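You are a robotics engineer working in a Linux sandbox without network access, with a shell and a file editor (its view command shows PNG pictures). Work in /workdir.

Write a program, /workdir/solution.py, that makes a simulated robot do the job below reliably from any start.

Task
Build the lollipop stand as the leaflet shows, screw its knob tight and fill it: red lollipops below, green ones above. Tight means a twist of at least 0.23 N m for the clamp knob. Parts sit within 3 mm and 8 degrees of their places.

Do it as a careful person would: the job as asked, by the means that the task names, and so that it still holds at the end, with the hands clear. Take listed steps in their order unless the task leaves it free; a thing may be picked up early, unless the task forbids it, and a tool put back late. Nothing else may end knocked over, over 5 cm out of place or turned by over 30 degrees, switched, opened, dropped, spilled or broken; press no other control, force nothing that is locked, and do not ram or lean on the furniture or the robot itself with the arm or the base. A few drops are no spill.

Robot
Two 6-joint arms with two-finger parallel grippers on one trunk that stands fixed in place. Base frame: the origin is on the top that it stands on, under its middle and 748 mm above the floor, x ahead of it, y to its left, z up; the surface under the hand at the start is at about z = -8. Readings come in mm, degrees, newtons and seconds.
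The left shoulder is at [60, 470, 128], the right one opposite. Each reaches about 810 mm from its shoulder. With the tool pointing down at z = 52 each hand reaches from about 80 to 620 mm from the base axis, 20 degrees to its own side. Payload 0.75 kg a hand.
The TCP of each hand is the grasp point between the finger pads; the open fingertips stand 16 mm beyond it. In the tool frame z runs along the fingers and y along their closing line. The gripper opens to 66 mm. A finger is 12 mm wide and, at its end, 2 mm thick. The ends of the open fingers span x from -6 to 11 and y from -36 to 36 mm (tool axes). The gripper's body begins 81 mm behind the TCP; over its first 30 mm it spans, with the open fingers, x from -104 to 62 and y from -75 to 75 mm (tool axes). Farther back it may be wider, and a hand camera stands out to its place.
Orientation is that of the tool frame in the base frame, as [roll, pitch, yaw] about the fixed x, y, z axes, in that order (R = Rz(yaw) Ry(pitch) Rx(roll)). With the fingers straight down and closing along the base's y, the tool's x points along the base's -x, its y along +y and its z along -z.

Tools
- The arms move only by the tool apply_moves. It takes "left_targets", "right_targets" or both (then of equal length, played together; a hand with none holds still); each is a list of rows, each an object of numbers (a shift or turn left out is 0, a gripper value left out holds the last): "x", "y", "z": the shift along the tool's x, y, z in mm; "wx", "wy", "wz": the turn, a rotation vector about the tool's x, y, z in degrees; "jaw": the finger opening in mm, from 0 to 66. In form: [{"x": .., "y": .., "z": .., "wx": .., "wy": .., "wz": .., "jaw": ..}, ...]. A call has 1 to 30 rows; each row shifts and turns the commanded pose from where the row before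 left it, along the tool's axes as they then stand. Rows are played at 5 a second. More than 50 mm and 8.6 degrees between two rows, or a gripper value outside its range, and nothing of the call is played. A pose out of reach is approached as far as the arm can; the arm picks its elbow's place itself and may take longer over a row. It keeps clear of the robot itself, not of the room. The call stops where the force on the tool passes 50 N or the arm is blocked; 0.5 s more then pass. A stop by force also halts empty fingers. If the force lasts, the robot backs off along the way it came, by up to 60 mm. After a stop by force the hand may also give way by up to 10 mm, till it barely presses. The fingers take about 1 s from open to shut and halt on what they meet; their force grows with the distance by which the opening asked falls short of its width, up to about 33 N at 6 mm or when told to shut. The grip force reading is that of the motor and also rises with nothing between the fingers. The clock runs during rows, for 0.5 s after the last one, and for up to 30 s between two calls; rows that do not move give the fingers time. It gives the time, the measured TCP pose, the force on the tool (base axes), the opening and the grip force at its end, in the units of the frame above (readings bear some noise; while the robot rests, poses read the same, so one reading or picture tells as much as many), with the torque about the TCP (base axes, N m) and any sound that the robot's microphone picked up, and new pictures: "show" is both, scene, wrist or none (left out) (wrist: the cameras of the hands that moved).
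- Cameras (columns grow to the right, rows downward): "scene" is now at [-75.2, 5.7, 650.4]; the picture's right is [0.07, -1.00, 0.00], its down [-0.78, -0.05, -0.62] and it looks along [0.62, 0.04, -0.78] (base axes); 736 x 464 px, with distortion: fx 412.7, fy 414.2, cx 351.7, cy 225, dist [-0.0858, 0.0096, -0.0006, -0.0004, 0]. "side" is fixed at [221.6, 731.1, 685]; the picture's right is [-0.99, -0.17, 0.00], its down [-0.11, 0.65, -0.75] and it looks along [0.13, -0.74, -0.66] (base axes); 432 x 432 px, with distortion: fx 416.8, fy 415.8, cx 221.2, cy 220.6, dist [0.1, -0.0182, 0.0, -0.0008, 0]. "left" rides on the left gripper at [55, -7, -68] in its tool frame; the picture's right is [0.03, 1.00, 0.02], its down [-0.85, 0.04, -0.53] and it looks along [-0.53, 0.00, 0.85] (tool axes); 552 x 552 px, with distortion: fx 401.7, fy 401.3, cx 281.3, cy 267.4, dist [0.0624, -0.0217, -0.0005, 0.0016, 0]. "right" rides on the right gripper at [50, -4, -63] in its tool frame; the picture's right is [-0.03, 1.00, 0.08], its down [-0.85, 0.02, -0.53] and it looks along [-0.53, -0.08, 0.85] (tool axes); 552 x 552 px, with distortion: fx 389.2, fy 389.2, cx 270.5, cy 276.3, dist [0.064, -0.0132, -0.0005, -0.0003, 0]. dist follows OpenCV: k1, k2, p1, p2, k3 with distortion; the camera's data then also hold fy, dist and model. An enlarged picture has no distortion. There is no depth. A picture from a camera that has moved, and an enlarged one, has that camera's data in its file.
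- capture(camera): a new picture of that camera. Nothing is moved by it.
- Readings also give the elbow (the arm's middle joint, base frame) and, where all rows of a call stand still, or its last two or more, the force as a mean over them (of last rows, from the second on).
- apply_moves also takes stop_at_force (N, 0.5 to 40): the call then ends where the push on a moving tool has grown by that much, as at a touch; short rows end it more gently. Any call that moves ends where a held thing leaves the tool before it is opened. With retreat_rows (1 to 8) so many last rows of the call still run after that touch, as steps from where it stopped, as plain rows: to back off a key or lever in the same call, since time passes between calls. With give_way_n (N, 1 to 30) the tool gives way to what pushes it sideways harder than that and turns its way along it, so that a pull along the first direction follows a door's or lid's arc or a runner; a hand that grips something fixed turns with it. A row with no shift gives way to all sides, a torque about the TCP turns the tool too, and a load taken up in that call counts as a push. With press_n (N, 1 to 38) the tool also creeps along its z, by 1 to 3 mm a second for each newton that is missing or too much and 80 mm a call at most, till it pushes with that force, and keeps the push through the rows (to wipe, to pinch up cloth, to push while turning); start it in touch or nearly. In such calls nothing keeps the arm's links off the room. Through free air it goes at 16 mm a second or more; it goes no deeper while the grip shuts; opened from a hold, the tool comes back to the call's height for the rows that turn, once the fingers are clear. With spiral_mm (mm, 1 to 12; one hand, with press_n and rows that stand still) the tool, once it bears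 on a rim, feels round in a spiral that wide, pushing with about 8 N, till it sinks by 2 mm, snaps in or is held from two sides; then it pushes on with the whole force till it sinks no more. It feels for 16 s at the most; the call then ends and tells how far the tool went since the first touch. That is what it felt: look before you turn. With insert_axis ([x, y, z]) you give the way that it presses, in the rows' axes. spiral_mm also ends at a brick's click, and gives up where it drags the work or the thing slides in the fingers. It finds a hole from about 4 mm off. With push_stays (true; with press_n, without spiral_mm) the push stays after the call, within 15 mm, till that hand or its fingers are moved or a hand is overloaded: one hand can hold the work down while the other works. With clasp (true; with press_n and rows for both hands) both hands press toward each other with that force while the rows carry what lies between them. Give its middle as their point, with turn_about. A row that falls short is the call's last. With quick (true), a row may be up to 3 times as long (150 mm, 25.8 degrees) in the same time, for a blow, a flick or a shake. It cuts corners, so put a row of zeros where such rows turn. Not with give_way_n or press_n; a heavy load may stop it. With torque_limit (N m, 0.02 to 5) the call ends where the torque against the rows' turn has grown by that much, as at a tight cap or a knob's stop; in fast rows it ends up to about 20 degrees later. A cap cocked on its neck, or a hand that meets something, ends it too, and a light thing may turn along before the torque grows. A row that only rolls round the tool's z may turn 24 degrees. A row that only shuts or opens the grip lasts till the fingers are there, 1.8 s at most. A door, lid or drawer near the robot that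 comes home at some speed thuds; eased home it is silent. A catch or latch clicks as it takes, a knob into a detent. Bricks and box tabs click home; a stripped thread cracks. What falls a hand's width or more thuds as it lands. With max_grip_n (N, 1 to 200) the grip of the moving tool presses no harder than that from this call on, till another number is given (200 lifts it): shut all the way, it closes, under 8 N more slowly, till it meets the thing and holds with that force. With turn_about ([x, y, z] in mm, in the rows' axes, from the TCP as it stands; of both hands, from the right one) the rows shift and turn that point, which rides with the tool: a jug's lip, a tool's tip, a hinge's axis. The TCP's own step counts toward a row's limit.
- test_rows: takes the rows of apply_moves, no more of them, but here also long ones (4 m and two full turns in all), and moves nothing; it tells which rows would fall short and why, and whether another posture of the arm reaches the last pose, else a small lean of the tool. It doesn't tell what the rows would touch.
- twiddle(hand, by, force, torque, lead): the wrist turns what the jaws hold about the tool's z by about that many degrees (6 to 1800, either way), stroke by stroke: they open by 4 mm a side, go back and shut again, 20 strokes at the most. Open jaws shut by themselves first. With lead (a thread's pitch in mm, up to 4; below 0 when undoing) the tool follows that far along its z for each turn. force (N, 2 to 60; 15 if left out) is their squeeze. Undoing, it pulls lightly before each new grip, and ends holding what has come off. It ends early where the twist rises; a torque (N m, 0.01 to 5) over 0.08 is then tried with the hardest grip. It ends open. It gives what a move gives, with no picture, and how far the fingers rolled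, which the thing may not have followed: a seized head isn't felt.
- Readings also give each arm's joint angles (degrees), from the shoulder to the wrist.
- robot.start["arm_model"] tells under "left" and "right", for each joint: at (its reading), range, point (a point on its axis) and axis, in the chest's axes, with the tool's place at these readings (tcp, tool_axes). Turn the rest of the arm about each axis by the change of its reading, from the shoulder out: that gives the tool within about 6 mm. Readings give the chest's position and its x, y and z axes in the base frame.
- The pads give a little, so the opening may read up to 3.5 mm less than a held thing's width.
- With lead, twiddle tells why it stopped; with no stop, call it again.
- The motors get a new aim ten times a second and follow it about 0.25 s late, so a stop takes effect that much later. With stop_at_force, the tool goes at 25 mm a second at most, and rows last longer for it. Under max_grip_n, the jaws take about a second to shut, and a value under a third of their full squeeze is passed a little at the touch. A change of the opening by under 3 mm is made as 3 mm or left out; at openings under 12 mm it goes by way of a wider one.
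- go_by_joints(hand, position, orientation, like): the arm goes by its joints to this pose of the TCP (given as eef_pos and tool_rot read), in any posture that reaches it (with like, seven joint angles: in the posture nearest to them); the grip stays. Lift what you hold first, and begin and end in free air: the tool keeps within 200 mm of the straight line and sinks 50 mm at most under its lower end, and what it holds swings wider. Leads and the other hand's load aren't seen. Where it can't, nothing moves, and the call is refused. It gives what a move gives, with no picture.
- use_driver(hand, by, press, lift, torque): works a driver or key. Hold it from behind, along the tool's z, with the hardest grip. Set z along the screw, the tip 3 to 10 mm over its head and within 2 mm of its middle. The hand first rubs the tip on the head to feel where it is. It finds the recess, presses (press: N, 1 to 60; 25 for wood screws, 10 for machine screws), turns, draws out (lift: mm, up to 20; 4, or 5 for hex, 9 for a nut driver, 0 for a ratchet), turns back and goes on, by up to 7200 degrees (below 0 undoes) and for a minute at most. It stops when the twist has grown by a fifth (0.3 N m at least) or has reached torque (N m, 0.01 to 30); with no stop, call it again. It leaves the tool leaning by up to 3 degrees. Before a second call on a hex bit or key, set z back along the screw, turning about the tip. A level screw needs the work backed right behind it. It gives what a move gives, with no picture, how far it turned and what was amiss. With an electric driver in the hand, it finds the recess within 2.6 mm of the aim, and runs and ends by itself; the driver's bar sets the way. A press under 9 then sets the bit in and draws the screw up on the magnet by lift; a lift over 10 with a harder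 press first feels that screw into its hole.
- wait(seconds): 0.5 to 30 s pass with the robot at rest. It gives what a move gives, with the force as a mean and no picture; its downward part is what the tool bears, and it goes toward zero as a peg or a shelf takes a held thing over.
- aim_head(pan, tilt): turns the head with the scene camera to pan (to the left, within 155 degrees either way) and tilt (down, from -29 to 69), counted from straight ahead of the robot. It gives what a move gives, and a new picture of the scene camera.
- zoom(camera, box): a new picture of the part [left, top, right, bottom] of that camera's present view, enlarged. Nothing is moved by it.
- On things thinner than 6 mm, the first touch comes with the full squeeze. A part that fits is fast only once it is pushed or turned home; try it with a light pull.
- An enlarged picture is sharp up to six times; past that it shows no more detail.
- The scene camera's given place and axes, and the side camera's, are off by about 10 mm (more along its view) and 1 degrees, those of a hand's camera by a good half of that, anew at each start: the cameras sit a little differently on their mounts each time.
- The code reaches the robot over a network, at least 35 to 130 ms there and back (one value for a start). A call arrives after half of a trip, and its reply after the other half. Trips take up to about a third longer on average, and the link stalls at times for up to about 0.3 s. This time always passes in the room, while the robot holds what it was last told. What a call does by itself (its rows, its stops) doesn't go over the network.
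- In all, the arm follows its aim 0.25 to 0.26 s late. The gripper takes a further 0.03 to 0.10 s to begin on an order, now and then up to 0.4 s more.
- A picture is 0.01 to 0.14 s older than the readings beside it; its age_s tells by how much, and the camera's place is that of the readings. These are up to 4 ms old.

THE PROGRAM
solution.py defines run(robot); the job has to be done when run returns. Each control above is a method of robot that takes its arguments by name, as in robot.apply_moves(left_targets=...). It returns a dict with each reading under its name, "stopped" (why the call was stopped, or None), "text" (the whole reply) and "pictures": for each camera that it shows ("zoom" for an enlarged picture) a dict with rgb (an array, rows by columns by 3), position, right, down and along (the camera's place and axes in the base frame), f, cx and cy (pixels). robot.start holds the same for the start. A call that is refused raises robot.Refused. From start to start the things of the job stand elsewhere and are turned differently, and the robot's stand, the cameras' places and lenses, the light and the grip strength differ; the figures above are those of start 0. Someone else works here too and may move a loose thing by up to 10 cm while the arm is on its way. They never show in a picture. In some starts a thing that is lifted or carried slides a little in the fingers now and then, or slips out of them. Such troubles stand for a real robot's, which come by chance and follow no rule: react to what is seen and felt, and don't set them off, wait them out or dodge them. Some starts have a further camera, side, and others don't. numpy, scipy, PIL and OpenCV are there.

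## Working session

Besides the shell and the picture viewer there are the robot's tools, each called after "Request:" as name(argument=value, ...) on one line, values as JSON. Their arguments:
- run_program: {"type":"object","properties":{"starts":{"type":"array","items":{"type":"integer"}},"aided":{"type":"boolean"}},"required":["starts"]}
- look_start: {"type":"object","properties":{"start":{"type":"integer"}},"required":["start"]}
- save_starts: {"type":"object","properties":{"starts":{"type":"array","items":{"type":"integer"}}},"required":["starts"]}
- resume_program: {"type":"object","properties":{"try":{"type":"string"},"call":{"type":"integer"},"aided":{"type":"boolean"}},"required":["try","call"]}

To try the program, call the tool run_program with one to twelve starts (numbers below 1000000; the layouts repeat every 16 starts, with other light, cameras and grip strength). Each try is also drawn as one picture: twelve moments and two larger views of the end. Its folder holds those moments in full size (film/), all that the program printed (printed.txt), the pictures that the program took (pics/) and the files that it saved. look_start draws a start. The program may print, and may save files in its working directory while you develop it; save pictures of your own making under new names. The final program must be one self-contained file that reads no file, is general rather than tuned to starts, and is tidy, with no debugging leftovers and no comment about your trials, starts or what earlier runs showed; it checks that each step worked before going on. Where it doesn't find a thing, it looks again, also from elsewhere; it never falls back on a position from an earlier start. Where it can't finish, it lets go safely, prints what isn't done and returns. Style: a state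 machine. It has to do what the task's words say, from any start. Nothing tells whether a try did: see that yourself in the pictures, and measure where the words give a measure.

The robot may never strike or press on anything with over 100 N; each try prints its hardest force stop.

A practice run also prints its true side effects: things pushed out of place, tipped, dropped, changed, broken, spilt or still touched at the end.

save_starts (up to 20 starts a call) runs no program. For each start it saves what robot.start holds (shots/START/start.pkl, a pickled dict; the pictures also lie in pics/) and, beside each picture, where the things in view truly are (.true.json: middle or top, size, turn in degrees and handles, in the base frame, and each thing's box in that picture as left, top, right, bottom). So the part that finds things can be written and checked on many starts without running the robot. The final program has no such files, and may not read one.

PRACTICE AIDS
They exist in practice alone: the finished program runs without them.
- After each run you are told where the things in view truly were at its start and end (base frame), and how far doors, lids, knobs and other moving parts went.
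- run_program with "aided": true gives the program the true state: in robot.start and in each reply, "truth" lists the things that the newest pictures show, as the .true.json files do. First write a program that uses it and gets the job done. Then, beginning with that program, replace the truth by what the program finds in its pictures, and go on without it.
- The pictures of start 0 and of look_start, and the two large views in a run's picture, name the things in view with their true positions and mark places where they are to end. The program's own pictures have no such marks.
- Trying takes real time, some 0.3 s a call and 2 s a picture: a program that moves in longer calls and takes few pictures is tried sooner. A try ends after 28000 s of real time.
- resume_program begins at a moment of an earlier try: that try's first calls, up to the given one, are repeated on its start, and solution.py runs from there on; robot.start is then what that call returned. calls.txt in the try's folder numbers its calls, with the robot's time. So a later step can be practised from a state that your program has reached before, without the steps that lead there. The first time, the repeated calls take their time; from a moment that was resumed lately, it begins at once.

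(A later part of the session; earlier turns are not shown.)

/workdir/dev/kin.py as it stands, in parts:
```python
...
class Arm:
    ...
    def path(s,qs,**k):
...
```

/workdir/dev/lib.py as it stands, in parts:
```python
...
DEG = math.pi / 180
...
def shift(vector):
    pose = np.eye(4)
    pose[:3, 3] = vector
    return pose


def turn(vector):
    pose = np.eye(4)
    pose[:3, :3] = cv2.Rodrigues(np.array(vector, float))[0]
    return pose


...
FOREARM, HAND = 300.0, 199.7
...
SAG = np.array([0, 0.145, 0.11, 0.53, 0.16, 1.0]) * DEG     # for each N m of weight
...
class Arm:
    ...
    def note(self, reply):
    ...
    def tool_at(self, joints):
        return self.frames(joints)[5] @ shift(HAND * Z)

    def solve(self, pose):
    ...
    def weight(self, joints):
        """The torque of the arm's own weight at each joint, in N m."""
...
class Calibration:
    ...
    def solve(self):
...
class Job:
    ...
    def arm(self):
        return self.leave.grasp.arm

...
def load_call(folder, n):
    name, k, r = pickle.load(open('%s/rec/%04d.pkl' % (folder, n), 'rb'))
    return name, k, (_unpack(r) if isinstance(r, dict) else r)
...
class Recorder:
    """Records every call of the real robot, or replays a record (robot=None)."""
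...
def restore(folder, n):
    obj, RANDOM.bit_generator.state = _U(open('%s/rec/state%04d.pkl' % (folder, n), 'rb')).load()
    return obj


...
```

Request:
run_program(starts=[1,2,8,12,14,115,138,105], aided=true)

```text
start 1: the program ran to its end; ended at 2057 s after 1329 calls; force stops 0; side effects: ls green broken; picture: runs/025_start1/film.png
truly, at the start (base frame, mm): large tier middle [171.0, 301.0, 6.0], turned -102.0 degrees; small tier middle [156.0, -27.0, 6.0], turned 27.0 degrees; spacer sleeve middle [70.0, -274.0, 13.0], turned -40.0 degrees; red lollipop middle [71.0, 129.0, 1.0], turned 108.0 degrees; green lollipop middle [392.0, 245.0, 9.0], turned -80.0 degrees; green lollipop middle [616.0, 427.0, 1.0], turned -91.0 degrees; red lollipop middle [348.0, 68.0, 7.0], turned -147.0 degrees; green lollipop middle [602.0, 149.0, 28.0], turned 45.0 degrees; red lollipop middle [295.0, -94.0, 1.0], turned 32.0 degrees; green lollipop middle [149.0, 145.0, 1.0], turned -21.0 degrees; red lollipop middle [508.0, 4.0, 1.0], turned -4.0 degrees; clamp knob middle [292.0, -224.0, 6.0], turned 35.0 degrees; lollipop holder middle [434.0, 288.0, 11.0], turned -96.0 degrees; lollipop holder middle [375.0, -108.0, 14.0], turned -92.0 degrees
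truly, at the end (base frame, mm): large tier middle [296.0, 107.0, 44.0], turned 91.0 degrees; small tier middle [295.0, 107.0, 110.0], turned 1.0 degrees; spacer sleeve middle [295.0, 108.0, 77.0], turned -130.0 degrees; red lollipop middle [339.0, 150.0, 76.0], turned -96.0 degrees; green lollipop middle [260.0, 103.0, 142.0], turned -56.0 degrees; green lollipop middle [296.0, 141.0, 142.0], turned 90.0 degrees; red lollipop middle [254.0, 62.0, 76.0], turned -95.0 degrees; green lollipop middle [294.0, 72.0, 142.0], turned -53.0 degrees; red lollipop middle [339.0, 63.0, 76.0], turned -150.0 degrees; green lollipop middle [329.0, 109.0, 142.0], turned -55.0 degrees; red lollipop middle [251.0, 152.0, 76.0], turned -156.0 degrees; clamp knob middle [295.0, 107.0, 136.0], turned -94.0 degrees; lollipop holder middle [434.0, 288.0, 11.0], turned -96.0 degrees
The knob is tight with a twist of 0.37 N m.
Setback in pick: the fingers did not close on the green
Setback in pick: the fingers did not close on the green
The stand is built, tight and filled.

start 2: the program ran to its end; ended at 2054 s after 1281 calls; force stops 0; side effects: none; picture: runs/025_start2/film.png
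truly, at the start (base frame, mm): large tier middle [182.0, 131.0, 12.0], turned 129.0 degrees; small tier middle [255.0, -385.0, 12.0], turned -47.0 degrees; spacer sleeve middle [503.0, -367.0, 19.0], turned -92.0 degrees; red lollipop middle [638.0, 202.0, 6.0], turned -75.0 degrees; green lollipop middle [363.0, -27.0, 6.0], turned -28.0 degrees; green lollipop middle [342.0, 54.0, 6.0], turned 47.0 degrees; red lollipop middle [585.0, 92.0, 7.0], turned -121.0 degrees; green lollipop middle [112.0, -222.0, 6.0], turned 172.0 degrees; red lollipop middle [484.0, -411.0, 6.0], turned -161.0 degrees; green lollipop middle [178.0, -349.0, 6.0], turned 160.0 degrees; red lollipop middle [226.0, -352.0, 28.0], turned 168.0 degrees; clamp knob middle [131.0, -308.0, 12.0], turned -178.0 degrees; lollipop holder middle [386.0, 101.0, 20.0], turned -62.0 degrees; lollipop stand foot middle [276.0, -119.0, 78.0], turned -87.0 degrees; leaflet middle [627.0, -94.0, 122.0], turned -76.0 degrees; lollipop holder middle [371.0, -335.0, 16.0], turned -80.0 degrees
truly, at the end (base frame, mm): large tier middle [279.0, -116.0, 54.0], turned -175.0 degrees; small tier middle [279.0, -116.0, 127.0], turned -86.0 degrees; spacer sleeve middle [279.0, -115.0, 90.0], turned -88.0 degrees; red lollipop middle [227.0, -73.0, 89.0], turned 107.0 degrees; green lollipop middle [275.0, -76.0, 163.0], turned 125.0 degrees; green lollipop middle [280.0, -155.0, 163.0], turned 123.0 degrees; red lollipop middle [322.0, -63.0, 89.0], turned 31.0 degrees; green lollipop middle [318.0, -112.0, 163.0], turned 167.0 degrees; red lollipop middle [331.0, -159.0, 89.0], turned -109.0 degrees; green lollipop middle [242.0, -119.0, 163.0], turned 129.0 degrees; red lollipop middle [235.0, -169.0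, 89.0], turned 125.0 degrees; clamp knob middle [279.0, -116.0, 157.0], turned -83.0 degrees; lollipop holder middle [371.0, -335.0, 16.0], turned -80.0 degrees
The knob is tight with a twist of 0.37 N m.
The stand is built, tight and filled.

start 8: the program ran to its end; ended at 2013 s after 1326 calls; force stops 0; side effects: none; picture: runs/025_start8/film.png
truly, at the start (base frame, mm): large tier middle [230.0, 195.0, 8.0], turned 75.0 degrees; small tier middle [276.0, 57.0, 8.0], turned -2.0 degrees; spacer sleeve middle [148.0, -304.0, 15.0], turned 170.0 degrees; red lollipop middle [408.0, 58.0, 10.0], turned 48.0 degrees; green lollipop middle [527.0, 3.0, 2.0], turned 132.0 degrees; green lollipop middle [514.0, 72.0, 2.0], turned -101.0 degrees; red lollipop middle [504.0, -93.0, 2.0], turned 152.0 degrees; green lollipop middle [513.0, 4.0, 4.0], turned -138.0 degrees; red lollipop middle [364.0, -519.0, 2.0], turned 78.0 degrees; green lollipop middle [196.0, -335.0, 2.0], turned 32.0 degrees; red lollipop middle [285.0, -427.0, 2.0], turned -167.0 degrees; clamp knob middle [208.0, -170.0, 8.0], turned 62.0 degrees; lollipop holder middle [447.0, 106.0, 12.0], turned -88.0 degrees; lollipop stand foot middle [342.0, -99.0, 69.0], turned -81.0 degrees; lollipop holder middle [428.0, -298.0, 12.0], turned -89.0 degrees; leaflet middle [678.0, -46.0, 137.0], turned -90.0 degrees
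truly, at the end (base frame, mm): large tier middle [343.0, -99.0, 46.0], turned 99.0 degrees; small tier middle [343.0, -99.0, 114.0], turned 9.0 degrees; spacer sleeve middle [344.0, -99.0, 80.0], turned -179.0 degrees; red lollipop middle [381.0, -48.0, 79.0], turned -108.0 degrees; green lollipop middle [348.0, -133.0, 147.0], turned 22.0 degrees; green lollipop middle [336.0, -64.0, 147.0], turned 180.0 degrees; red lollipop middle [307.0, -150.0, 79.0], turned -165.0 degrees; green lollipop middle [309.0, -103.0, 147.0], turned -116.0 degrees; red lollipop middle [291.0, -61.0, 79.0], turned -153.0 degrees; green lollipop middle [379.0, -92.0, 147.0], turned -117.0 degrees; red lollipop middle [393.0, -135.0, 79.0], turned 26.0 degrees; clamp knob middle [343.0, -98.0, 141.0], turned 178.0 degrees; lollipop holder middle [428.0, -298.0, 12.0], turned -89.0 degrees
Setback in insert: the left hand does not get to its place
The knob is tight with a twist of 0.38 N m.
The stand is built, tight and filled.

start 12: the program ran to its end; ended at 2055 s after 1311 calls; force stops 0; side effects: none; picture: runs/025_start12/film.png
truly, at the start (base frame, mm): large tier middle [288.0, 303.0, 7.0], turned 86.0 degrees; small tier middle [185.0, -165.0, 7.0], turned -40.0 degrees; spacer sleeve middle [151.0, 84.0, 14.0], turned -88.0 degrees; red lollipop middle [567.0, -6.0, 26.0], turned 175.0 degrees; green lollipop middle [465.0, 314.0, 1.0], turned -33.0 degrees; green lollipop middle [420.0, 9.0, 1.0], turned -20.0 degrees; red lollipop middle [464.0, 251.0, 21.0], turned -81.0 degrees; green lollipop middle [277.0, -231.0, 1.0], turned -167.0 degrees; red lollipop middle [350.0, -274.0, 1.0], turned -166.0 degrees; green lollipop middle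 [371.0, -364.0, 1.0], turned 75.0 degrees; red lollipop middle [408.0, -173.0, 9.0], turned 141.0 degrees; clamp knob middle [223.0, -382.0, 7.0], turned 8.0 degrees; lollipop holder middle [386.0, -166.0, 11.0], turned -91.0 degrees; lollipop stand foot middle [298.0, 31.0, 70.0], turned -57.0 degrees; lollipop holder middle [438.0, 234.0, 15.0], turned -89.0 degrees; leaflet middle [671.0, 97.0, 132.0], turned -93.0 degrees
truly, at the end (base frame, mm): large tier middle [299.0, 32.0, 47.0], turned 34.0 degrees; small tier middle [299.0, 32.0, 117.0], turned 34.0 degrees; spacer sleeve middle [299.0, 32.0, 82.0], turned -53.0 degrees; red lollipop middle [362.0, 20.0, 81.0], turned 44.0 degrees; green lollipop middle [329.0, 51.0, 151.0], turned 124.0 degrees; green lollipop middle [280.0, 62.0, 151.0], turned 94.0 degrees; red lollipop middle [233.0, 46.0, 81.0], turned -138.0 degrees; green lollipop middle [270.0, 12.0, 151.0], turned -108.0 degrees; red lollipop middle [287.0, -33.0, 81.0], turned 101.0 degrees; green lollipop middle [319.0, -1.0, 151.0], turned -172.0 degrees; red lollipop middle [313.0, 96.0, 81.0], turned -137.0 degrees; clamp knob middle [299.0, 32.0, 145.0], turned -118.0 degrees; lollipop holder middle [438.0, 234.0, 15.0], turned -89.0 degrees
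The knob is tight with a twist of 0.37 N m.
The stand is built, tight and filled.

start 14: the program ran to its end; ended at 2089 s after 1397 calls; force stops 0; side effects: none; picture: runs/025_start14/film.png
truly, at the start (base frame, mm): large tier middle [152.0, 193.0, 5.0], turned 151.0 degrees; small tier middle [182.0, -217.0, 5.0], turned -100.0 degrees; spacer sleeve middle [451.0, -361.0, 12.0], turned 25.0 degrees; red lollipop middle [226.0, 143.0, 0.0], turned -70.0 degrees; green lollipop middle [453.0, 68.0, 0.0], turned 52.0 degrees; green lollipop middle [344.0, 153.0, 0.0], turned -9.0 degrees; red lollipop middle [324.0, -88.0, 0.0], turned -88.0 degrees; green lollipop middle [477.0, -3.0, 0.0], turned -146.0 degrees; red lollipop middle [441.0, -94.0, 0.0], turned 117.0 degrees; green lollipop middle [562.0, -119.0, 4.0], turned 15.0 degrees; red lollipop middle [386.0, -433.0, 0.0], turned 84.0 degrees; clamp knob middle [494.0, -71.0, 5.0], turned -64.0 degrees; lollipop holder middle [405.0, 218.0, 10.0], turned -94.0 degrees; lollipop holder middle [392.0, -211.0, 10.0], turned -84.0 degrees; lollipop stand foot middle [297.0, 3.0, 65.0], turned -131.0 degrees; leaflet middle [659.0, -42.0, 131.0], turned -79.0 degrees
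truly, at the end (base frame, mm): large tier middle [292.0, 2.0, 43.0], turned -133.0 degrees; small tier middle [291.0, 2.0, 110.0], turned 44.0 degrees; spacer sleeve middle [292.0, 2.0, 77.0], turned 169.0 degrees; red lollipop middle [288.0, 63.0, 76.0], turned 96.0 degrees; green lollipop middle [316.0, -24.0, 142.0], turned 165.0 degrees; green lollipop middle [267.0, 29.0, 142.0], turned -153.0 degrees; red lollipop middle [296.0, -62.0, 76.0], turned -62.0 degrees; green lollipop middle [265.0, -23.0, 142.0], turned -19.0 degrees; red lollipop middle [356.0, 5.0, 76.0], turned -72.0 degrees; green lollipop middle [562.0, -119.0, 4.0], turned 15.0 degrees; red lollipop middle [229.0, 1.0, 76.0], turned -176.0 degrees; clamp knob middle [292.0, 2.0, 137.0], turned -63.0 degrees; lollipop holder middle [392.0, -211.0, 10.0], turned -84.0 degrees
Setback in pick: the right hand does not get to its place
The knob is tight with a twist of 0.40 N m.
Setback in plan: no hand can take the green where it lies
Setback in plan: no hand can take the green where it lies
Setback in plan: no hand can take the green where it lies
Setback in plan: no hand can take the green where it lies
Setback in plan: no hand can take the green where it lies
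Setback in plan: no hand can take the green where it lies
Setback in plan: no hand can take the green where it lies
Setback in plan: no hand can take the green where it lies
Setback in plan: no hand can take the green where it lies
Not done: green

start 115: the program ran to its end; ended at 2207 s after 1490 calls; force stops 0; side effects: none; picture: runs/025_start115/film.png
truly, at the start (base frame, mm): large tier middle [135.0, 247.0, 8.0], turned -16.0 degrees; small tier middle [233.0, -121.0, 8.0], turned -7.0 degrees; spacer sleeve middle [93.0, -101.0, 14.0], turned 22.0 degrees; red lollipop middle [399.0, 327.0, 2.0], turned 35.0 degrees; green lollipop middle [47.0, 32.0, 2.0], turned 9.0 degrees; green lollipop middle [352.0, 171.0, 8.0], turned 69.0 degrees; red lollipop middle [331.0, 22.0, 2.0], turned -68.0 degrees; green lollipop middle [247.0, -304.0, 2.0], turned -153.0 degrees; red lollipop middle [427.0, 80.0, 2.0], turned -95.0 degrees; green lollipop middle [366.0, -311.0, 2.0], turned -112.0 degrees; red lollipop middle [192.0, -386.0, 2.0], turned -7.0 degrees; clamp knob middle [397.0, -91.0, 8.0], turned -134.0 degrees; lollipop holder middle [361.0, 257.0, 12.0], turned -69.0 degrees; lollipop holder middle [335.0, -171.0, 12.0], turned -86.0 degrees; lollipop stand foot middle [237.0, 30.0, 67.0], turned -42.0 degrees; leaflet middle [594.0, 57.0, 120.0], turned -86.0 degrees
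truly, at the end (base frame, mm): large tier middle [230.0, 29.0, 45.0], turned -48.0 degrees; small tier middle [230.0, 28.0, 112.0], turned 129.0 degrees; spacer sleeve middle [230.0, 28.0, 78.0], turned 153.0 degrees; red lollipop middle [234.0, 90.0, 77.0], turned 84.0 degrees; green lollipop middle [47.0, 32.0, 2.0], turned 9.0 degrees; green lollipop middle [250.0, 1.0, 143.0], turned 77.0 degrees; red lollipop middle [291.0, 24.0, 77.0], turned -161.0 degrees; green lollipop middle [207.0, 56.0, 143.0], turned 81.0 degrees; red lollipop middle [166.0, 32.0, 77.0], turned 145.0 degrees; green lollipop middle [258.0, 51.0, 143.0], turned -91.0 degrees; red lollipop middle [225.0, -34.0, 77.0], turned -179.0 degrees; clamp knob middle [230.0, 29.0, 138.0], turned -40.0 degrees; lollipop holder middle [361.0, 257.0, 12.0], turned -69.0 degrees
The knob has slid in the fingers.
The knob is tight with a twist of 0.38 N m.
Setback in plan: no hand can take the red where it lies
Setback in plan: no hand can take the green where it lies
Setback in plan: no hand can take the green where it lies
Setback in plan: no hand can take the green where it lies
Setback in plan: no hand can take the green where it lies
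Setback in plan: no hand can take the green where it lies
Setback in plan: no hand can take the green where it lies
Setback in plan: no hand can take the green where it lies
Setback in plan: no hand can take the green where it lies
Setback in plan: no hand can take the green where it lies
Not done: green

start 138: the program ran to its end; ended at 764 s after 585 calls; force stops 0; side effects: none; picture: runs/025_start138/film.png
truly, at the start (base frame, mm): large tier middle [157.0, 194.0, 12.0], turned -167.0 degrees; small tier middle [238.0, -236.0, 12.0], turned 73.0 degrees; spacer sleeve middle [368.0, -375.0, 19.0], turned -90.0 degrees; red lollipop middle [375.0, 25.0, 6.0], turned 157.0 degrees; green lollipop middle [471.0, 211.0, 6.0], turned 104.0 degrees; green lollipop middle [407.0, 32.0, 6.0], turned -20.0 degrees; red lollipop middle [298.0, 109.0, 6.0], turned -141.0 degrees; green lollipop middle [414.0, -110.0, 6.0], turned -69.0 degrees; red lollipop middle [262.0, -387.0, 6.0], turned 95.0 degrees; green lollipop middle [110.0, -314.0, 6.0], turned 64.0 degrees; red lollipop middle [47.0, -40.0, 6.0], turned 165.0 degrees; clamp knob middle [434.0, -209.0, 12.0], turned 117.0 degrees; lollipop holder middle [353.0, -174.0, 16.0], turned -77.0 degrees; lollipop stand foot middle [271.0, 14.0, 77.0], turned -104.0 degrees; lollipop holder middle [381.0, 230.0, 16.0], turned -58.0 degrees; leaflet middle [617.0, 65.0, 123.0], turned -92.0 degrees
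truly, at the end (base frame, mm): large tier middle [271.0, 13.0, 53.0], turned -103.0 degrees; small tier middle [238.0, -236.0, 12.0], turned 73.0 degrees; spacer sleeve middle [127.0, -190.0, 19.0], turned 59.0 degrees; red lollipop middle [375.0, 25.0, 6.0], turned 157.0 degrees; green lollipop middle [471.0, 211.0, 6.0], turned 104.0 degrees; green lollipop middle [407.0, 32.0, 6.0], turned -20.0 degrees; red lollipop middle [125.0, -73.0, 6.0], turned 178.0 degrees; green lollipop middle [414.0, -110.0, 6.0], turned -69.0 degrees; red lollipop middle [262.0, -387.0, 6.0], turned 95.0 degrees; green lollipop middle [110.0, -314.0, 6.0], turned 64.0 degrees; red lollipop middle [47.0, -40.0, 6.0], turned 165.0 degrees; clamp knob middle [434.0, -209.0, 12.0], turned 117.0 degrees; lollipop holder middle [381.0, 230.0, 16.0], turned -58.0 degrees
Setback in insert: the right hand does not get to its place
Setback in insert: the right hand does not get to its place
Setback in insert: the right hand does not get to its place
Setback in insert: the right hand does not get to its place
Setback in insert: the right hand does not get to its place
Setback in insert: the right hand does not get to its place
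Setback in insert: the right hand does not get to its place
Setback in insert: the right hand does not get to its place
Not done: sleeve, small tier, knob, red, red, red, red, green, green, green, green, tightening the knob

start 105: the program ran to its end; ended at 1486 s after 1031 calls; force stops 0; side effects: none; picture: runs/025_start105/film.png
truly, at the start (base frame, mm): large tier middle [193.0, 282.0, 12.0], turned 145.0 degrees; small tier middle [471.0, 49.0, 12.0], turned -97.0 degrees; spacer sleeve middle [502.0, -81.0, 18.0], turned -151.0 degrees; red lollipop middle [269.0, 381.0, 6.0], turned -129.0 degrees; green lollipop middle [623.0, 229.0, 6.0], turned 110.0 degrees; green lollipop middle [63.0, 201.0, 6.0], turned 104.0 degrees; red lollipop middle [460.0, -51.0, 6.0], turned 175.0 degrees; green lollipop middle [368.0, -41.0, 6.0], turned -136.0 degrees; red lollipop middle [272.0, -78.0, 6.0], turned 133.0 degrees; green lollipop middle [325.0, -190.0, 6.0], turned 39.0 degrees; red lollipop middle [185.0, -392.0, 6.0], turned -162.0 degrees; clamp knob middle [226.0, -139.0, 12.0], turned -81.0 degrees; lollipop stand foot middle [313.0, 33.0, 71.0], turned -91.0 degrees; lollipop holder middle [396.0, -223.0, 19.0], turned -80.0 degrees; lollipop holder middle [450.0, 209.0, 16.0], turned -115.0 degrees; leaflet middle [667.0, -77.0, 133.0], turned -90.0 degrees
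truly, at the end (base frame, mm): large tier middle [313.0, 33.0, 50.0], turned -180.0 degrees; small tier middle [313.0, 33.0, 116.0], turned 179.0 degrees; spacer sleeve middle [314.0, 34.0, 83.0], turned -100.0 degrees; red lollipop middle [357.0, 76.0, 82.0], turned 50.0 degrees; green lollipop middle [623.0, 229.0, 6.0], turned 110.0 degrees; green lollipop middle [63.0, 201.0, 6.0], turned 104.0 degrees; red lollipop middle [357.0, -9.0, 82.0], turned -44.0 degrees; green lollipop middle [163.0, 7.0, 6.0], turned -172.0 degrees; red lollipop middle [269.0, -11.0, 82.0], turned -179.0 degrees; green lollipop middle [325.0, -190.0, 6.0], turned 39.0 degrees; red lollipop middle [185.0, -392.0, 6.0], turned -162.0 degrees; clamp knob middle [314.0, 33.0, 143.0], turned 117.0 degrees; lollipop holder middle [396.0, -223.0, 19.0], turned -80.0 degrees
The knob did not go home.
The knob is tight with a twist of 0.37 N m.
Setback in plan: no hand can take the red where it lies
Setback in plan: no hand can take the red where it lies
Setback in plan: no hand can take the red where it lies
Setback in plan: no hand can take the red where it lies
Setback in plan: no hand can take the red where it lies
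Setback in plan: no hand can take the red where it lies
Setback in plan: no hand can take the red where it lies
Setback in plan: no hand can take the red where it lies
Setback in plan: no hand can take the red where it lies
Not done: red, green, green, green, green
```

```bash
cd /workdir/dev && cat src/30_arm.py && grep -n "SETBACK" ../runs/025_start138/trace.txt | head -3; cat tt.sh
```

```text
# -------------------------------------------------------------------------------- arms

UPPER_ARM = np.array([59.55, 0, 300])
FOREARM, HAND = 300.0, 199.7
LOWEST = np.array([-120, -75, 20, -170, 14, -170]) * DEG
HIGHEST = np.array([120, 66, 170, 170, 122, 170]) * DEG
PARKED = np.array([0, -25, 90, 0, 100, 0]) * DEG
SAG = np.array([0, 0.145, 0.11, 0.53, 0.16, 1.0]) * DEG     # for each N m of weight
DRAG = np.array([0, 0.085, 0.062, 0.05, 0.06, 0]) * DEG     # by friction, for each N m
PLAY = 0.14 * DEG                                           # by friction, with no weight
FAST, SLOW, GENTLE = 36.0, 9.0, 3.0                         # mm a row


class Arm:
    """One arm.  Its joint angles and poses are the true ones, as far as calibration knows."""

    def __init__(self, robot, side):
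        self.robot, self.side = robot, side
        self.nominal = shift([60, 470 if side == "left" else -470, 127.9])
        self.shoulder = self.nominal    # the readings keep to the nominal one
        self.signs = np.array([-1, 1, 1, -1, 1, -1]) if side == "left" else np.ones(6)
        self.error = np.zeros(6)        # true joint angles less those read
        self.trim = np.zeros(6)         # what the motors have lately fallen short by
        self.command = None             # the pose the motors aim at, where that is known
        self.load = self.hold = None    # the body in the fingers, and its pose in the tool frame
        self.note(robot.start)
        self.lens = Picture(robot.start["pictures"][side])
        self.camera = inv(self.tool) @ self.lens.pose

    def note(self, reply):
        pose = shift(reply[self.side + "_eef_pos"])
        pose[:3, :3] = Rotation.from_euler("xyz", reply[self.side + "_tool_rot"], True).as_matrix()
        self.read = np.delete(reply[self.side + "_joint angles"], 2) * self.signs * DEG
        finer = self.solve(self.shoulder @ inv(self.nominal) @ pose)
        if finer is not None and abs(finer - self.read).max() < DEG:
            self.read = finer
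        self.opening = reply[self.side + "_grip_width"]
        self.reply = reply

    @property
    def joints(self):
        return self.read + self.error

    @property
    def tool(self):
        return self.tool_at(self.joints)

    def frames(self, joints):
        """The pose of the link behind each joint."""
        frames, pose = [], self.shoulder
        steps = (0, 0, UPPER_ARM, FOREARM * Z, 0, 0)
        for step, axis, value in zip(steps, (Z, Y, Y, Z, Y, Z), joints):
            link = turn(axis * value)
            link[:3, 3] = step
            pose = pose @ link
            frames.append(pose)
        return frames

    def tool_at(self, joints):
        return self.frames(joints)[5] @ shift(HAND * Z)

    def solve(self, pose):
        pose = inv(self.shoulder) @ pose
        wrist = pose[:3, 3] - HAND * pose[:3, 2]
        upper, crook = norm(UPPER_ARM), math.atan2(UPPER_ARM[0], UPPER_ARM[2])
        cosine = (wrist @ wrist - upper ** 2 - FOREARM ** 2) / (2 * upper * FOREARM)
        if abs(cosine) > 1:
            return None
        waist, bend = math.atan2(wrist[1], wrist[0]), math.acos(cosine)
        lean = (math.atan2(math.hypot(wrist[0], wrist[1]), wrist[2])
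                - math.atan2(FOREARM * math.sin(bend), upper + FOREARM * cosine))
        rest = turn(-Y * (lean + bend)) @ turn(-Z * waist) @ pose
        return np.array([waist, lean - crook, bend + crook, math.atan2(rest[1, 2], rest[0, 2]),
                         math.atan2(math.hypot(rest[0, 2], rest[1, 2]), rest[2, 2]),
                         math.atan2(rest[2, 1], -rest[2, 0])])

    def leeway(self, joints):
        """How far the nearest joint limit is."""
        return min((joints - self.error - LOWEST).min(), (HIGHEST - joints + self.error).min())

    def reach(self, pose, leeway=0.0):
        """The joint angles for a tool pose, or None."""
        joints = self.solve(pose)
        return None if joints is None or self.leeway(joints) < leeway else joints

    def bodies(self, joints=None, opening=None):
        """The hand, its fingers and camera, the forearm and the upper arm."""
        frames = self.frames(self.joints if joints is None else joints)
        tool = frames[5] @ shift(HAND * Z)
        half = Y * (self.opening if opening is None else opening) / 2
        return [Body("left finger", tool @ shift(half)), Body("right finger", tool @ shift(-half)),
                Body("hand", tool), Body("camera", tool @ self.camera),
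                Body("forearm", frames[2]), Body("upper arm", frames[1])]

    def carried(self, joints=None):
        """The load as a list of bodies."""
        tool = self.tool if joints is None else self.tool_at(joints)
        return [self.load.at(tool @ self.hold)] if self.load else []

    def weight(self, joints):
        """The torque of the arm's own weight at each joint, in N m."""
        frames = self.frames(joints)
        masses = ((1, 0.79, (22, 0, 207)), (2, 0.32, (0, 0, 106)), (3, 0.41, (0, 0, -49)),
                  (4, 0.115, (0, 0, 47)), (5, 0.84, (-17, 0, 102)))
        torques = []
        for joint, (frame, axis) in enumerate(zip(frames, (2, 1, 1, 2, 1, 2))):
            lever = sum(mass * (put(frames[link], np.array(middle)) - frame[:3, 3])
                        for link, mass, middle in masses if link >= joint)
            torques.append(9.81e-3 * (frame[1, axis] * lever[0] - frame[0, axis] * lever[1]))
        return np.array(torques)

    def play(self, rows, **options):
        """Plays rows.  After a stop it is no longer known where the motors aim."""
        for first in range(0, len(rows), 30):
            targets = {self.side + "_targets": rows[first:first + 30]}
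            self.note(self.robot.apply_moves(**targets, **options))
            if self.reply["stopped"] or "out of reach" in self.reply["text"]:
                self.command = None
                why = self.reply["stopped"] or "a pose is out of its reach"
                raise Setback(f"the {self.side} arm stopped: {why}")

    def allows(self, path):
        """Whether the robot's own check lets the arm go through the joint angles."""
        lengths = np.cumsum([0, *norm(np.diff(path, axis=0), axis=1)])
        stations = np.array([np.interp(np.linspace(0, lengths[-1], 30), lengths, column)
                             for column in np.transpose(path)]).T
        rows, _ = rows_through(self.command, [self.aim(joints) for joints in stations])
        reply = self.robot.test_rows(**{self.side + "_targets": rows})
        trace("  oracle", reply["text"][-220:]) if "fall short" in reply["text"] else 0  # DEV
        return "fall short" not in reply["text"]

    def anchor(self):
        """In free air: makes the motors aim at a known pose, where the arm is."""
        self.trim = np.zeros(6)
        aim = self.aim(self.joints)
        pose = self.nominal @ inv(self.shoulder) @ aim
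        turns = Rotation.from_matrix(pose[:3, :3]).as_euler("xyz", True)
        self.note(self.robot.go_by_joints(
            hand=self.side, position=pose[:3, 3].tolist(), orientation=turns.tolist(),
            like=np.insert(self.read * self.signs / DEG, 2, 0).tolist()))
        self.command = aim

    def follow(self, path, speed, **options):
        """Goes through the joint angles, leading each joint by its sag and its friction."""
        dense = np.vstack([np.linspace(a, b, math.ceil(abs(b - a).max() / (3 * DEG)), False)
                           for a, b in zip(path, path[1:])] + [path[-1]])
        poses = [self.tool_at(joints) for joints in dense]
        lengths = [max(norm(b[:3, 3] - a[:3, 3]), 230 * norm(b[:3, :3] - a[:3, :3]), 250 * swing)
                   for a, b, swing in zip(poses, poses[1:], abs(np.diff(dense, axis=0)).max(1))]
        lengths = np.cumsum([0] + lengths)
        count = math.ceil(lengths[-1] / speed) + 2
        strides = np.cumsum([min(k + 1, count - k, 3) for k in range(count)])
        stations = np.array([np.interp(strides / strides[-1] * lengths[-1], lengths, column)
                             for column in dense.T]).T
        ways = np.clip(np.diff(stations, axis=0, prepend=dense[:1]) / (0.01 * DEG), -1, 1)
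        known = self.command is not None
        aims = [self.command if known else self.aim(self.joints)]
        for joints, way in zip(stations, ways):
            aims += poses_between(aims[-1], self.aim(joints, way), 48, 8.4 * DEG)
        rows, aim = rows_through(aims[0], aims[1:])
        self.play(rows + [{"x": 0}], **options)
        self.command = aim if known else None

    def aim(self, joints, way=0):
        """The pose that the motors must aim at for the joints to get there, each going its way."""
        weight = self.weight(joints)
        lead = self.trim - SAG * weight + (PLAY + DRAG * abs(weight)) * way
        return self.tool_at(joints - self.error + lead)

    def line(self, start, goal, leeway=-3 * DEG):
        """Joint angles along the straight way between two tool poses, or None."""
        path = [self.reach(pose, leeway) for pose in (start, *poses_between(start, goal, 8, 4 * DEG))]
        if any(joints is None for joints in path) or abs(np.diff(path, axis=0)).max() > 25 * DEG:
            return None
        return path

    def slide(self, goal, speed=SLOW, **options):
        """Goes straight to a tool pose."""
        path = self.line(self.tool, goal)
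        if path is None:
            raise Setback(f"the {self.side} arm cannot go straight there")
        self.follow(path, speed, **options)
        return path[-1]

    def settle(self, goal, speed=SLOW):
        """Goes straight to a tool pose in free air, and learns what it falls short by."""
        wanted = self.slide(goal, speed)
        self.trim = np.clip(self.trim + 0.7 * (wanted - self.joints), -1.5 * DEG, 1.5 * DEG)

    def arrive(self, goal, back, tolerance):
        """Comes to a tool pose from the way back, and again till it meets it."""
        self.settle(shift(10 * back) @ goal)
        for lenience in (1, 1, 1.5, 3):
            self.settle(goal, GENTLE)
            miss = self.tool[:3, 3] - goal[:3, 3]
            trace("  arrive", miss, turn_of(self.tool @ inv(goal)) / DEG)  # DEV
            if norm(miss - 0.5 * (miss @ back) * back) < tolerance * lenience:
                return
            self.slide(shift(8 * back) @ goal)
        raise Setback(f"the {self.side} hand does not get to its place")

    def grip(self, opening, **options):
        self.play([{"jaw": float(np.clip(opening, 0, 66))}], **options)

    def holds(self, width):
        return width - 5 < self.opening < width + 2.5

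    def roll(self, turned):
        """Turns the last joint alone."""
        rows, self.command = rows_through(self.command, [self.command @ turn(Z * turned)])
        self.play(rows)

    @property
    def twist(self):
        """The torque against a roll to the right, with the wrist's own friction, in N m."""
        return -self.tool_at(self.read)[:3, 2] @ self.reply[self.side + "_ft_torque"]


def poses_between(start, goal, stride, swing):
    """Poses along the straight way after the start, no farther apart than stride and swing."""
    step = np.r_[goal[:3, 3] - start[:3, 3], turn_of(goal @ inv(start))]
    count = math.ceil(max(norm(step[:3]) / stride, norm(step[3:]) / swing, 1))
    return [nudged(start, step * (k + 1) / count) for k in range(count)]


def rows_through(aim, poses):
    """Rows from the aim through the poses, rounded as the robot rounds them, and their end."""
    rows = []
    for pose in poses:
        move = inv(aim) @ pose
        step, swing = move[:3, 3].round(1), (turn_of(move) / DEG).round(2)
        aim = aim @ shift(step) @ turn(swing * DEG)
        rows.append(dict(zip(("x", "y", "z", "wx", "wy", "wz"), np.r_[step, swing].tolist())))
    return rows, aim


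130:[283 t358 c31] SETBACK the right hand does not get to its place
155:[319 t405 c34] SETBACK the right hand does not get to its place
180:[355 t449 c36] SETBACK the right hand does not get to its place
#!/bin/bash
# tt.sh FOLDER LO HI [width]: trace between calls
awk -v lo=$2 -v hi=$3 '{n=substr($1,2)+0; if(n>=lo&&n<=hi)print}' /workdir/runs/$1/trace.txt | grep -v -e "  arrive" -e "STATE choose" -e "  refit" | sed -E 's/ t[0-9]+ c[0-9]+\]/]/; s/  +/ /g' | cut -c1-${4:-170}
```

```bash
cd /workdir/dev && sed -n 1,135p ../runs/025_start138/trace.txt | sed -E 's/ t[0-9]+ c[0-9]+\]/]/; s/  +/ /g' | cut -c1-220 | tail -52; for s in 8 14; do grep -B7 "SETBACK.*does not get" ../runs/025_start$s/trace.txt | sed -E 's/ t[0-9]+ c[0-9]+\]/]/; s/  +/ /g' | cut -c1-200; done
```

```text
[220] down 77.32 [-0.67 -0.27 0.45] [-0.23 -0.04 -0.23] [1.2, 0.2, 2.0] 31.30
[221] down 67.41 [-0.55 -0.1 -0.02] [-0.26 -0.12 -0.25] [0.4, -0.4, 2.2] 31.30
[222] down 57.49 [-0.13 0.17 0.22] [-0.37 -0.1 -0.23] [1.2, -1.1, 2.7] 31.30
[223] down 47.58 [-0.4 0.36 0.24] [-0.36 -0.1 0.09] [1.0, -0.4, 2.2] 31.30
[224] down 37.66 [-0.28 0.33 0.79] [-0.33 0.06 -0.01] [0.7, -0.3, 3.1] 31.30
[225] down 27.75 [-0.26 -0.5 -1.67] [-0.15 0.01 -0.09] [0.8, 1.4, 3.1] 31.30
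[226] down 17.83 [-0.43 -0.53 -1.22] [-0.37 -0.02 -0.11] [-0.1, -0.6, 2.7] 31.30
[227] down 7.92 [ 0.19 -0.36 -1.18] [-0.38 -0.02 0.01] [2.1, 0.8, 2.4] 31.30
[228] down -2.00 [ 0.22 -0.59 0.97] [-0.49 -0. -0.18] [1.5, 2.3, 7.9] 31.30
[230] view right 1 0.70
[233] stand [0. 0. 0.] 0.20 0.58
[233] refit 0.68 0.67
[233] measured [ 0.34 -0.04 -0.3 ] [ 0.04 -0.18 0.05] 3 0.68
[233] seated [ 0.54 -0.85 -1.28] [-0. 0.01 1. ]
[233] STATE release
[235] STATE verify
[237] stand [0. 0. 0.] -0.47 0.50
[237] refit 0.71 0.70
[237] measured [ 0.16 0.02 -0.33] [ 0.22 -0.32 -0.17] 2 0.71
[237] mounted large tier [ 0.7 -0.83 -1.61] [-0.01 0. 1. ]
[237] STATE look
[244] stand [-0.31 -0.86 0. ] 0.08 0.64
[245] find red [369.75 54.55 8.21] [ 0.12 0.99 -0.02] 0.45
[246] find green [421.41 52.61 8.23] [0.73 0.68 0.1 ] 0.69
[246] STATE choose
[246] STATE inspect
[249] view right 1 0.96
[252] inspect sleeve [ 362.72 -375.72 -4.65] [ 1. -0.88 0. ] [0. 0. 1.] 0.00 -0.48 2 0.87
[252] STATE plan
[252] plan sleeve takes 1 direct 0.06 tried 0 ('right', (0.0), array([ 363., -376., -5.]), array([ 0., -0., -1.])) ('right', (0.06), array([264., 13., 65.]), array([ 0., 0., -1.])) axis [-0. 0. -1.] width 28.87 way [ 0. 
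[252] STATE pick
[258] pre-grasp [-0.33 0.16 0. ] 0.88
[260] arrive [-2.27 -0.27 -1.14] [-0.12 0.38 0.34]
[262] arrive [0.03 0.58 1.04] [-0.06 -0.32 0.13]
[263] grip 27.70 28.87 32.90
[264] STATE aim
[268] view left 0 0.28
[271] view left 1 0.07
[274] stand [-0.01 0.01 0. ] 0.03 0.59
[274] refit 0.51 0.50
[274] measured [0.16 1.4 1.23] [0.04 0.78 0. ] 3 0.51
[274] STATE insert
[276] arrive [-1.57 -1.31 -6.54] [-1.19 0.42 0.35]
[278] arrive [-1.09 -2.62 -3.84] [-0.82 0.32 -0.16]
[280] arrive [-2. -2.92 -4.64] [-0.98 0.47 -0.06]
[282] arrive [-0.38 -2.12 -4.84] [-0.81 0.32 -0.06]
[283] SETBACK the right hand does not get to its place
[283] STATE recover
[284] STATE look
[290] stand [-0.02 -0.04 0. ] -0.05 0.64
[291] find sleeve [ 703.62 -167.32 -4.66] [0. 0. 1.] 1.07 0.08
[292] find sleeve [ 342.6 -100.36 -4.66] [0. 0. 1.] 1.07 0.11
[165] refit 0.66 0.65
[165] measured [ 0.77 -1.74 -0.15] [ 0.05 -0.01 -0.36] 3 0.66
[165] STATE insert
[167] arrive [-1. -0.77 -0.77] [ 0.25 0. -0.4 ]
[169] arrive [ 1.04 1. -1.56] [ 0.06 -0.12 0.24]
[171] arrive [-0.58 0.09 -2.77] [ 0.06 -0.11 -0.17]
[173] arrive [ 0.83 -0.12 4.31] [-0.16 -0.02 0.36]
[174] SETBACK the left hand does not get to its place
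[359] plan knob takes 6 direct 0.54 tried 0 ('right', (0.22), array([490., -77., -9.]), array([ 0., 0., -1.])) ('right', (0.32), array([294., 1., 123.]), array([ 0., -0., -1.])) axis [ 0. 0. -1.] widt
[359] STATE pick
[366] pre-grasp [0.09 1.04 0. ] 0.59
[368] arrive [-2.51 0.3 -1.81] [-0.2 0.21 0.04]
[370] arrive [-1.33 0.27 -3.08] [-0.46 0.36 0.11]
[372] arrive [-1.47 -2.89 -4.1 ] [-0.23 0.36 0.06]
[374] arrive [-2.73 -1.51 -2.64] [-0.67 0.6 0.12]
[375] SETBACK the right hand does not get to its place
```

```bash
cd /workdir/dev && cat > t33.py <<'EOF'
"""calls with joints, forces, and the tracked command's joints: t33 FOLDER STATE HI side"""
import sys,lib
from lib import *
f='/workdir/runs/'+sys.argv[1]; n=int(sys.argv[2]); hi=int(sys.argv[3]); side=sys.argv[4]
R=lib.Recorder(None,f,n); job=lib.restore(f,n); arm=job.rig.arms[side=='right']; cmd=arm.command
print('error',arm.error/DEG,'trim',arm.trim/DEG)
for m in range(n+1,hi+1):
    nm,k,r=lib.load_call(f,m)
    if nm=='apply_moves' and side+'_targets' in k:
        for row in k[side+'_targets']:
            cmd=cmd@shift([row.get(a,0) for a in 'xyz'])@turn(np.array([row.get('w'+a,0) for a in 'xyz'])*DEG)
        arm.note(r); q=arm.solve(cmd)
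        print(m,len(k[side+'_targets']),'read',arm.read/DEG,'cmd-read',(q-arm.read)/DEG if q is not None else None,'F',r[side+'_force'],'r %.0f'%norm((inv(arm.shoulder)@arm.tool_at(arm.read)@shift(-HAND*Z))[:3,3]))
        if len(sys.argv)>5: print('    ',r['text'][:300])
EOF
python3 t33.py 025_start138 274 283 right; python3 t33.py 025_start8 165 174 left; python3 t33.py 025_start14 359 375 right;  python3 t33.py 025_start138 274 277 right v
```

```text
error [-0.51 -0.27  0.67  1.78 -0.63 -3.39] trim [0. 0. 0. 0. 0. 0.]
275 4 read [ 67.82  37.35  38.54  -2.47 103.96  -6.38] cmd-read [-0.18 -0.11 -3.83 -0.23  1.66 -0.48] F [1.7, 3.0, -2.7] r 589
276 7 read [ 67.66  38.91  39.06  -2.64 103.33  -7.15] cmd-read [-0.48  0.64 -2.46 -0.08  0.78 -0.29] F [-1.8, -4.8, 0.9] r 588
277 5 read [ 67.54  39.06  37.67  -2.32 104.53  -6.75] cmd-read [-0.45  0.99 -4.46 -0.1   1.87 -0.28] F [-3.4, -6.9, -4.1] r 590
278 6 read [ 67.53  38.24  39.74  -2.58 102.95  -6.75] cmd-read [-0.32 -0.82 -2.74 -0.12  0.94 -0.53] F [6.5, 17.4, 2.7] r 587
279 6 read [ 67.54  38.8   38.06  -2.54 104.47  -6.8 ] cmd-read [-0.32  1.43 -4.9   0.01  2.   -0.62] F [-4.8, -13.6, -5.3] r 589
280 6 read [ 67.58  38.21  39.95  -2.5  102.98  -6.78] cmd-read [-0.37 -0.63 -2.95 -0.07  0.96 -0.6 ] F [4.1, 9.4, 0.1] r 587
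281 6 read [ 67.57  38.91  37.55  -2.52 104.67  -6.97] cmd-read [-0.47  1.48 -4.41 -0.16  1.83 -0.54] F [-7.1, -16.6, -6.0] r 590
282 6 read [ 67.49  38.43  39.59  -2.58 102.9   -6.9 ] cmd-read [-0.37 -0.72 -2.56 -0.06  1.04 -0.35] F [8.3, 19.5, 5.7] r 587
283 5 read [ 67.53  39.44  36.79  -2.56 105.08  -7.24] cmd-read [-0.21  0.93 -3.62  0.03  1.46 -0.23] F [-2.7, -7.1, -2.0] r 591
error [-0.06  0.09 -0.03  1.85  1.67 -0.98] trim [0. 0. 0. 0. 0. 0.]
166 5 read [-59.53  34.46  55.68 -15.86  56.29  25.46] cmd-read [-0.29 -3.25  0.63 -0.21 -0.85  0.  ] F [11.8, -18.6, 0.4] r 561
167 7 read [-59.78  33.81  57.82 -16.11  54.29  26.38] cmd-read [-0.15 -3.25  0.86 -0.23 -1.11 -0.01] F [11.0, -18.9, 0.7] r 556
168 4 read [-59.58  33.42  56.89 -15.62  55.36  25.73] cmd-read [ 0.   -3.09 -0.26 -0.17 -0.67 -0.23] F [1.0, -2.9, -6.5] r 558
169 6 read [-59.62  33.41  58.74 -15.92  53.45  26.04] cmd-read [-0.24 -1.18  0.25 -0.42 -0.57  0.18] F [2.8, -2.8, 3.2] r 555
170 5 read [-59.76  33.63  56.1  -15.44  55.9   25.27] cmd-read [-0.15 -1.36  0.22 -0.5  -0.92  0.3 ] F [-9.0, 13.7, -6.4] r 560
171 7 read [-59.74  33.49  58.83 -16.14  53.36  26.43] cmd-read [ 0.06 -2.63 -0.22 -0.32 -0.18 -0.15] F [11.0, -18.8, 0.1] r 554
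172 5 read [-59.67  33.44  55.82 -15.38  56.24  24.96] cmd-read [ 0.08 -1.74  0.07 -0.52 -0.92  0.39] F [-4.5, 8.1, -4.2] r 561
173 8 read [-59.66  33.47  57.6  -15.87  54.33  25.58] cmd-read [-0.07 -1.19  0.62 -0.58 -0.8   0.51] F [1.6, -3.3, 2.7] r 557
174 4 read [-59.65  33.48  56.81 -15.99  55.53  26.12] cmd-read [-0.16 -1.52 -0.44 -0.21 -0.55 -0.08] F [-5.3, 8.7, -6.0] r 559
error [-0.2   0.45 -0.44 -1.7   1.76 -0.26] trim [0. 0. 0. 0. 0. 0.]
362 1 read [  40.14   37.63   58.23   -1.63   67.43 -101.23] cmd-read [-0.27 -0.19 -1.48  0.06  0.12 -0.35] F [-11.1, -9.7, -1.9] r 556
364 30 read [41.98 50.25 38.73  0.71 84.45 80.33] cmd-read [-0.2   0.83 -3.46 -0.01  1.6   0.05] F [-6.8, -6.1, -0.9] r 588
365 15 read [ 42.73  56.58  28.81   1.79  92.98 162.03] cmd-read [-0.27  0.76 -3.42 -0.03  1.4   0.07] F [-15.3, -14.3, -2.4] r 599
367 8 read [ 42.58  56.33  37.98   1.66  84.12 162.21] cmd-read [-0.33  0.74 -2.7  -0.18  1.11 -0.15] F [-0.3, -0.2, 2.2] r 589
368 7 read [ 42.57  57.63  37.44   1.63  83.46 162.19] cmd-read [-0.47  0.61 -3.12 -0.05  1.02 -0.42] F [-13.5, -12.4, 0.0] r 590
369 5 read [ 42.36  57.41  36.72   1.77  84.66 161.99] cmd-read [-0.38 -0.1  -3.46 -0.14  1.61 -0.32] F [2.1, 1.6, -0.9] r 591
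370 5 read [ 42.52  58.49  35.98   1.54  84.34 162.07] cmd-read [-0.36 -0.1  -1.67 -0.07  0.33 -0.17] F [-15.9, -13.2, -1.1] r 592
371 5 read [ 42.19  57.04  36.34   1.86  84.81 161.73] cmd-read [-0.32 -1.35 -2.62 -0.04  1.04 -0.03] F [10.5, 9.7, -2.4] r 591
372 7 read [ 42.25  57.34  38.43   1.71  82.88 161.83] cmd-read [-0.09  0.57 -2.82 -0.17  1.34  0.09] F [7.9, 6.5, 5.2] r 589
373 5 read [ 42.29  57.87  35.78   1.77  85.45 161.85] cmd-read [-0.04  0.14 -2.45 -0.28  0.94  0.21] F [-9.6, -9.1, -0.9] r 592
374 6 read [ 42.48  57.98  36.92   1.55  84.24 162.03] cmd-read [-0.23 -1.   -1.84 -0.06  0.61  0.04] F [13.3, 11.2, -1.0] r 591
375 5 read [ 42.42  56.94  35.2    1.56  85.62 162.21] cmd-read [-0.52 -0.99 -1.96  0.29  0.47 -0.27] F [-2.4, -2.2, -2.4] r 593
error [-0.51 -0.27  0.67  1.78 -0.63 -3.39] trim [0. 0. 0. 0. 0. 0.]
275 4 read [ 67.82  37.35  38.54  -2.47 103.96  -6.38] cmd-read [-0.18 -0.11 -3.83 -0.23  1.66 -0.48] F [1.7, 3.0, -2.7] r 589
     t: 344.4
left_eef_pos: [421.1, 153.1, 199.1]
left_tool_rot: [172.8, 42.7, 28.0]
left_force: [-11.7, 6.0, -3.0]
left_ft_torque: [-0.19, -0.14, 0.18]
left_grip_width: 50.3
left_finger_force: 0.0
left_joint angles: [26.4, 35.3, 0.0, 53.4, 40.6, 107.8, -115.8]
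left_elbow: [259.0, 371.0, 337.9]
right_eef
276 7 read [ 67.66  38.91  39.06  -2.64 103.33  -7.15] cmd-read [-0.48  0.64 -2.46 -0.08  0.78 -0.29] F [-1.8, -4.8, 0.9] r 588
     t: 346.3
left_eef_pos: [421.1, 153.1, 199.1]
left_tool_rot: [172.8, 42.7, 28.0]
left_force: [-12.6, 5.6, -3.3]
left_ft_torque: [-0.19, -0.17, 0.2]
left_grip_width: 50.3
left_finger_force: 0.0
left_joint angles: [26.4, 35.3, 0.0, 53.4, 40.6, 107.8, -115.8]
left_elbow: [259.0, 371.0, 337.9]
right_eef_
277 5 read [ 67.54  39.06  37.67  -2.32 104.53  -6.75] cmd-read [-0.45  0.99 -4.46 -0.1   1.87 -0.28] F [-3.4, -6.9, -4.1] r 590
     t: 347.9
left_eef_pos: [421.1, 153.1, 199.1]
left_tool_rot: [172.8, 42.7, 28.0]
left_force: [-12.2, 5.9, -3.4]
left_ft_torque: [-0.17, -0.15, 0.18]
left_grip_width: 50.3
left_finger_force: 0.2
left_joint angles: [26.4, 35.3, 0.0, 53.4, 40.6, 107.8, -115.8]
left_elbow: [259.0, 371.0, 337.9]
right_eef
```

```bash
cd /workdir/dev && cat > t34.py <<'EOF'
"""radial lag against extension"""
import sys,lib,glob,re,pickle
from lib import *
rows=[]
for f in sorted(glob.glob('/workdir/runs/025_*')):
    S=sorted(int(p[-8:-4]) for p in glob.glob(f+'/rec/state*.pkl'))
    for n,hi in zip(S[1:],S[2:]):
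        R=lib.Recorder(None,f,0) if n==S[1] else R
        job=lib.restore(f,n); cmd={a.side:a.command for a in job.rig.arms}
        for m in range(n+1,hi+1):
            import os
            if os.path.getsize('%s/rec/%04d.pkl'%(f,m))>60000: continue
            nm,k,r=lib.load_call(f,m)
            if nm=='go_by_joints': cmd[k['hand']]=None
            for arm in job.rig.arms:
                side=arm.side
                if nm=='apply_moves' and side+'_targets' in k and cmd[side] is not None and isinstance(r,dict):
                    for row in k[side+'_targets']:
                        cmd[side]=cmd[side]@shift([row.get(a,0) for a in 'xyz'])@turn(np.array([row.get('w'+a,0) for a in 'xyz'])*DEG)
                    arm.note(r); q=arm.solve(cmd[side])
                    if q is not None: rows.append(np.r_[int(f.split('start')[1]),m,side=='right',q/DEG,(q-arm.read+SAG*arm.weight(arm.read))/DEG])
A=np.array(rows); pickle.dump(A,open('lag.pkl','wb'))
for lo in range(20,130,5):
    s=(A[:,5]>=lo)&(A[:,5]<lo+5)
    if s.sum(): print(lo,s.sum(),np.median(A[s,9:],0),A[s,9:].std(0))
EOF
python3 t34.py
```

```text
20 3 [ 0.18  0.74 -1.43 -0.14  0.18  0.59] [0.09 1.1  2.17 0.34 0.51 0.8 ]
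25 35 [-0.31  2.84 -4.01  0.    1.92 -0.26] [0.21 1.03 1.89 0.15 0.89 0.64]
30 63 [-0.3   1.19 -2.47 -0.04  1.07 -0.32] [0.24 1.07 1.79 0.21 0.86 0.31]
35 97 [-0.22  0.96 -1.17 -0.04  0.59 -0.29] [0.34 1.29 1.71 0.27 0.83 0.48]
40 186 [-0.36  0.84 -0.86 -0.01  0.4  -0.34] [0.3  1.17 1.37 0.24 0.64 0.53]
45 334 [-0.46  0.29 -0.71  0.21  0.39 -0.08] [0.34 0.79 0.95 0.26 0.48 0.39]
50 473 [-0.39  0.39 -0.53  0.04  0.3  -0.02] [0.28 0.65 0.74 0.25 0.43 0.64]
55 249 [-0.08 -0.05  0.52 -0.22 -0.26 -0.09] [0.29 0.98 0.89 0.3  0.51 0.42]
60 555 [-0.12  0.55  1.07 -0.26 -0.5   0.27] [0.18 0.61 0.64 0.19 0.4  0.53]
65 209 [-0.17  0.22  0.41 -0.05 -0.17 -0.08] [0.42 1.09 0.96 0.36 0.53 0.46]
70 274 [-0.23  0.27  0.97  0.07 -0.46 -0.03] [0.41 0.92 0.88 0.36 0.54 0.49]
75 300 [-0.16  0.47  0.78  0.   -0.34  0.15] [0.38 0.82 0.88 0.29 0.5  0.41]
80 230 [-0.04  0.12  0.12 -0.11  0.08  0.11] [0.47 0.86 0.78 0.31 0.47 0.41]
85 884 [ 0.27  0.59  0.64 -0.07 -0.21  0.39] [0.66 0.75 0.81 0.4  0.42 0.71]
90 259 [ 0.01  0.35 -0.13 -0.23  0.12  0.24] [0.98 0.79 0.86 0.61 0.44 0.86]
95 128 [ 0.16  0.39 -0.03 -0.15 -0.02  0.23] [0.54 0.86 0.7  0.53 0.49 0.68]
100 125 [ 0.05  0.19  0.06 -0.24 -0.04  0.05] [0.55 0.88 0.75 0.5  0.53 0.66]
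105 140 [ 0.16  0.04  0.1  -0.21  0.04  0.17] [0.59 0.82 0.65 0.48 0.49 0.69]
110 125 [ 0.1   0.26  0.27 -0.17  0.02  0.22] [0.52 0.78 0.67 0.39 0.42 0.58]
115 110 [ 0.29 -0.06  0.27 -0.09  0.03  0.07] [0.56 0.79 0.65 0.49 0.47 0.74]
120 137 [ 0.09 -0.12  0.22  0.04  0.23 -0.02] [0.59 0.68 0.62 0.54 0.56 0.59]
125 139 [-0.24  0.02  0.38 -0.09  0.06  0.13] [0.61 0.65 0.55 0.66 0.43 0.79]
```

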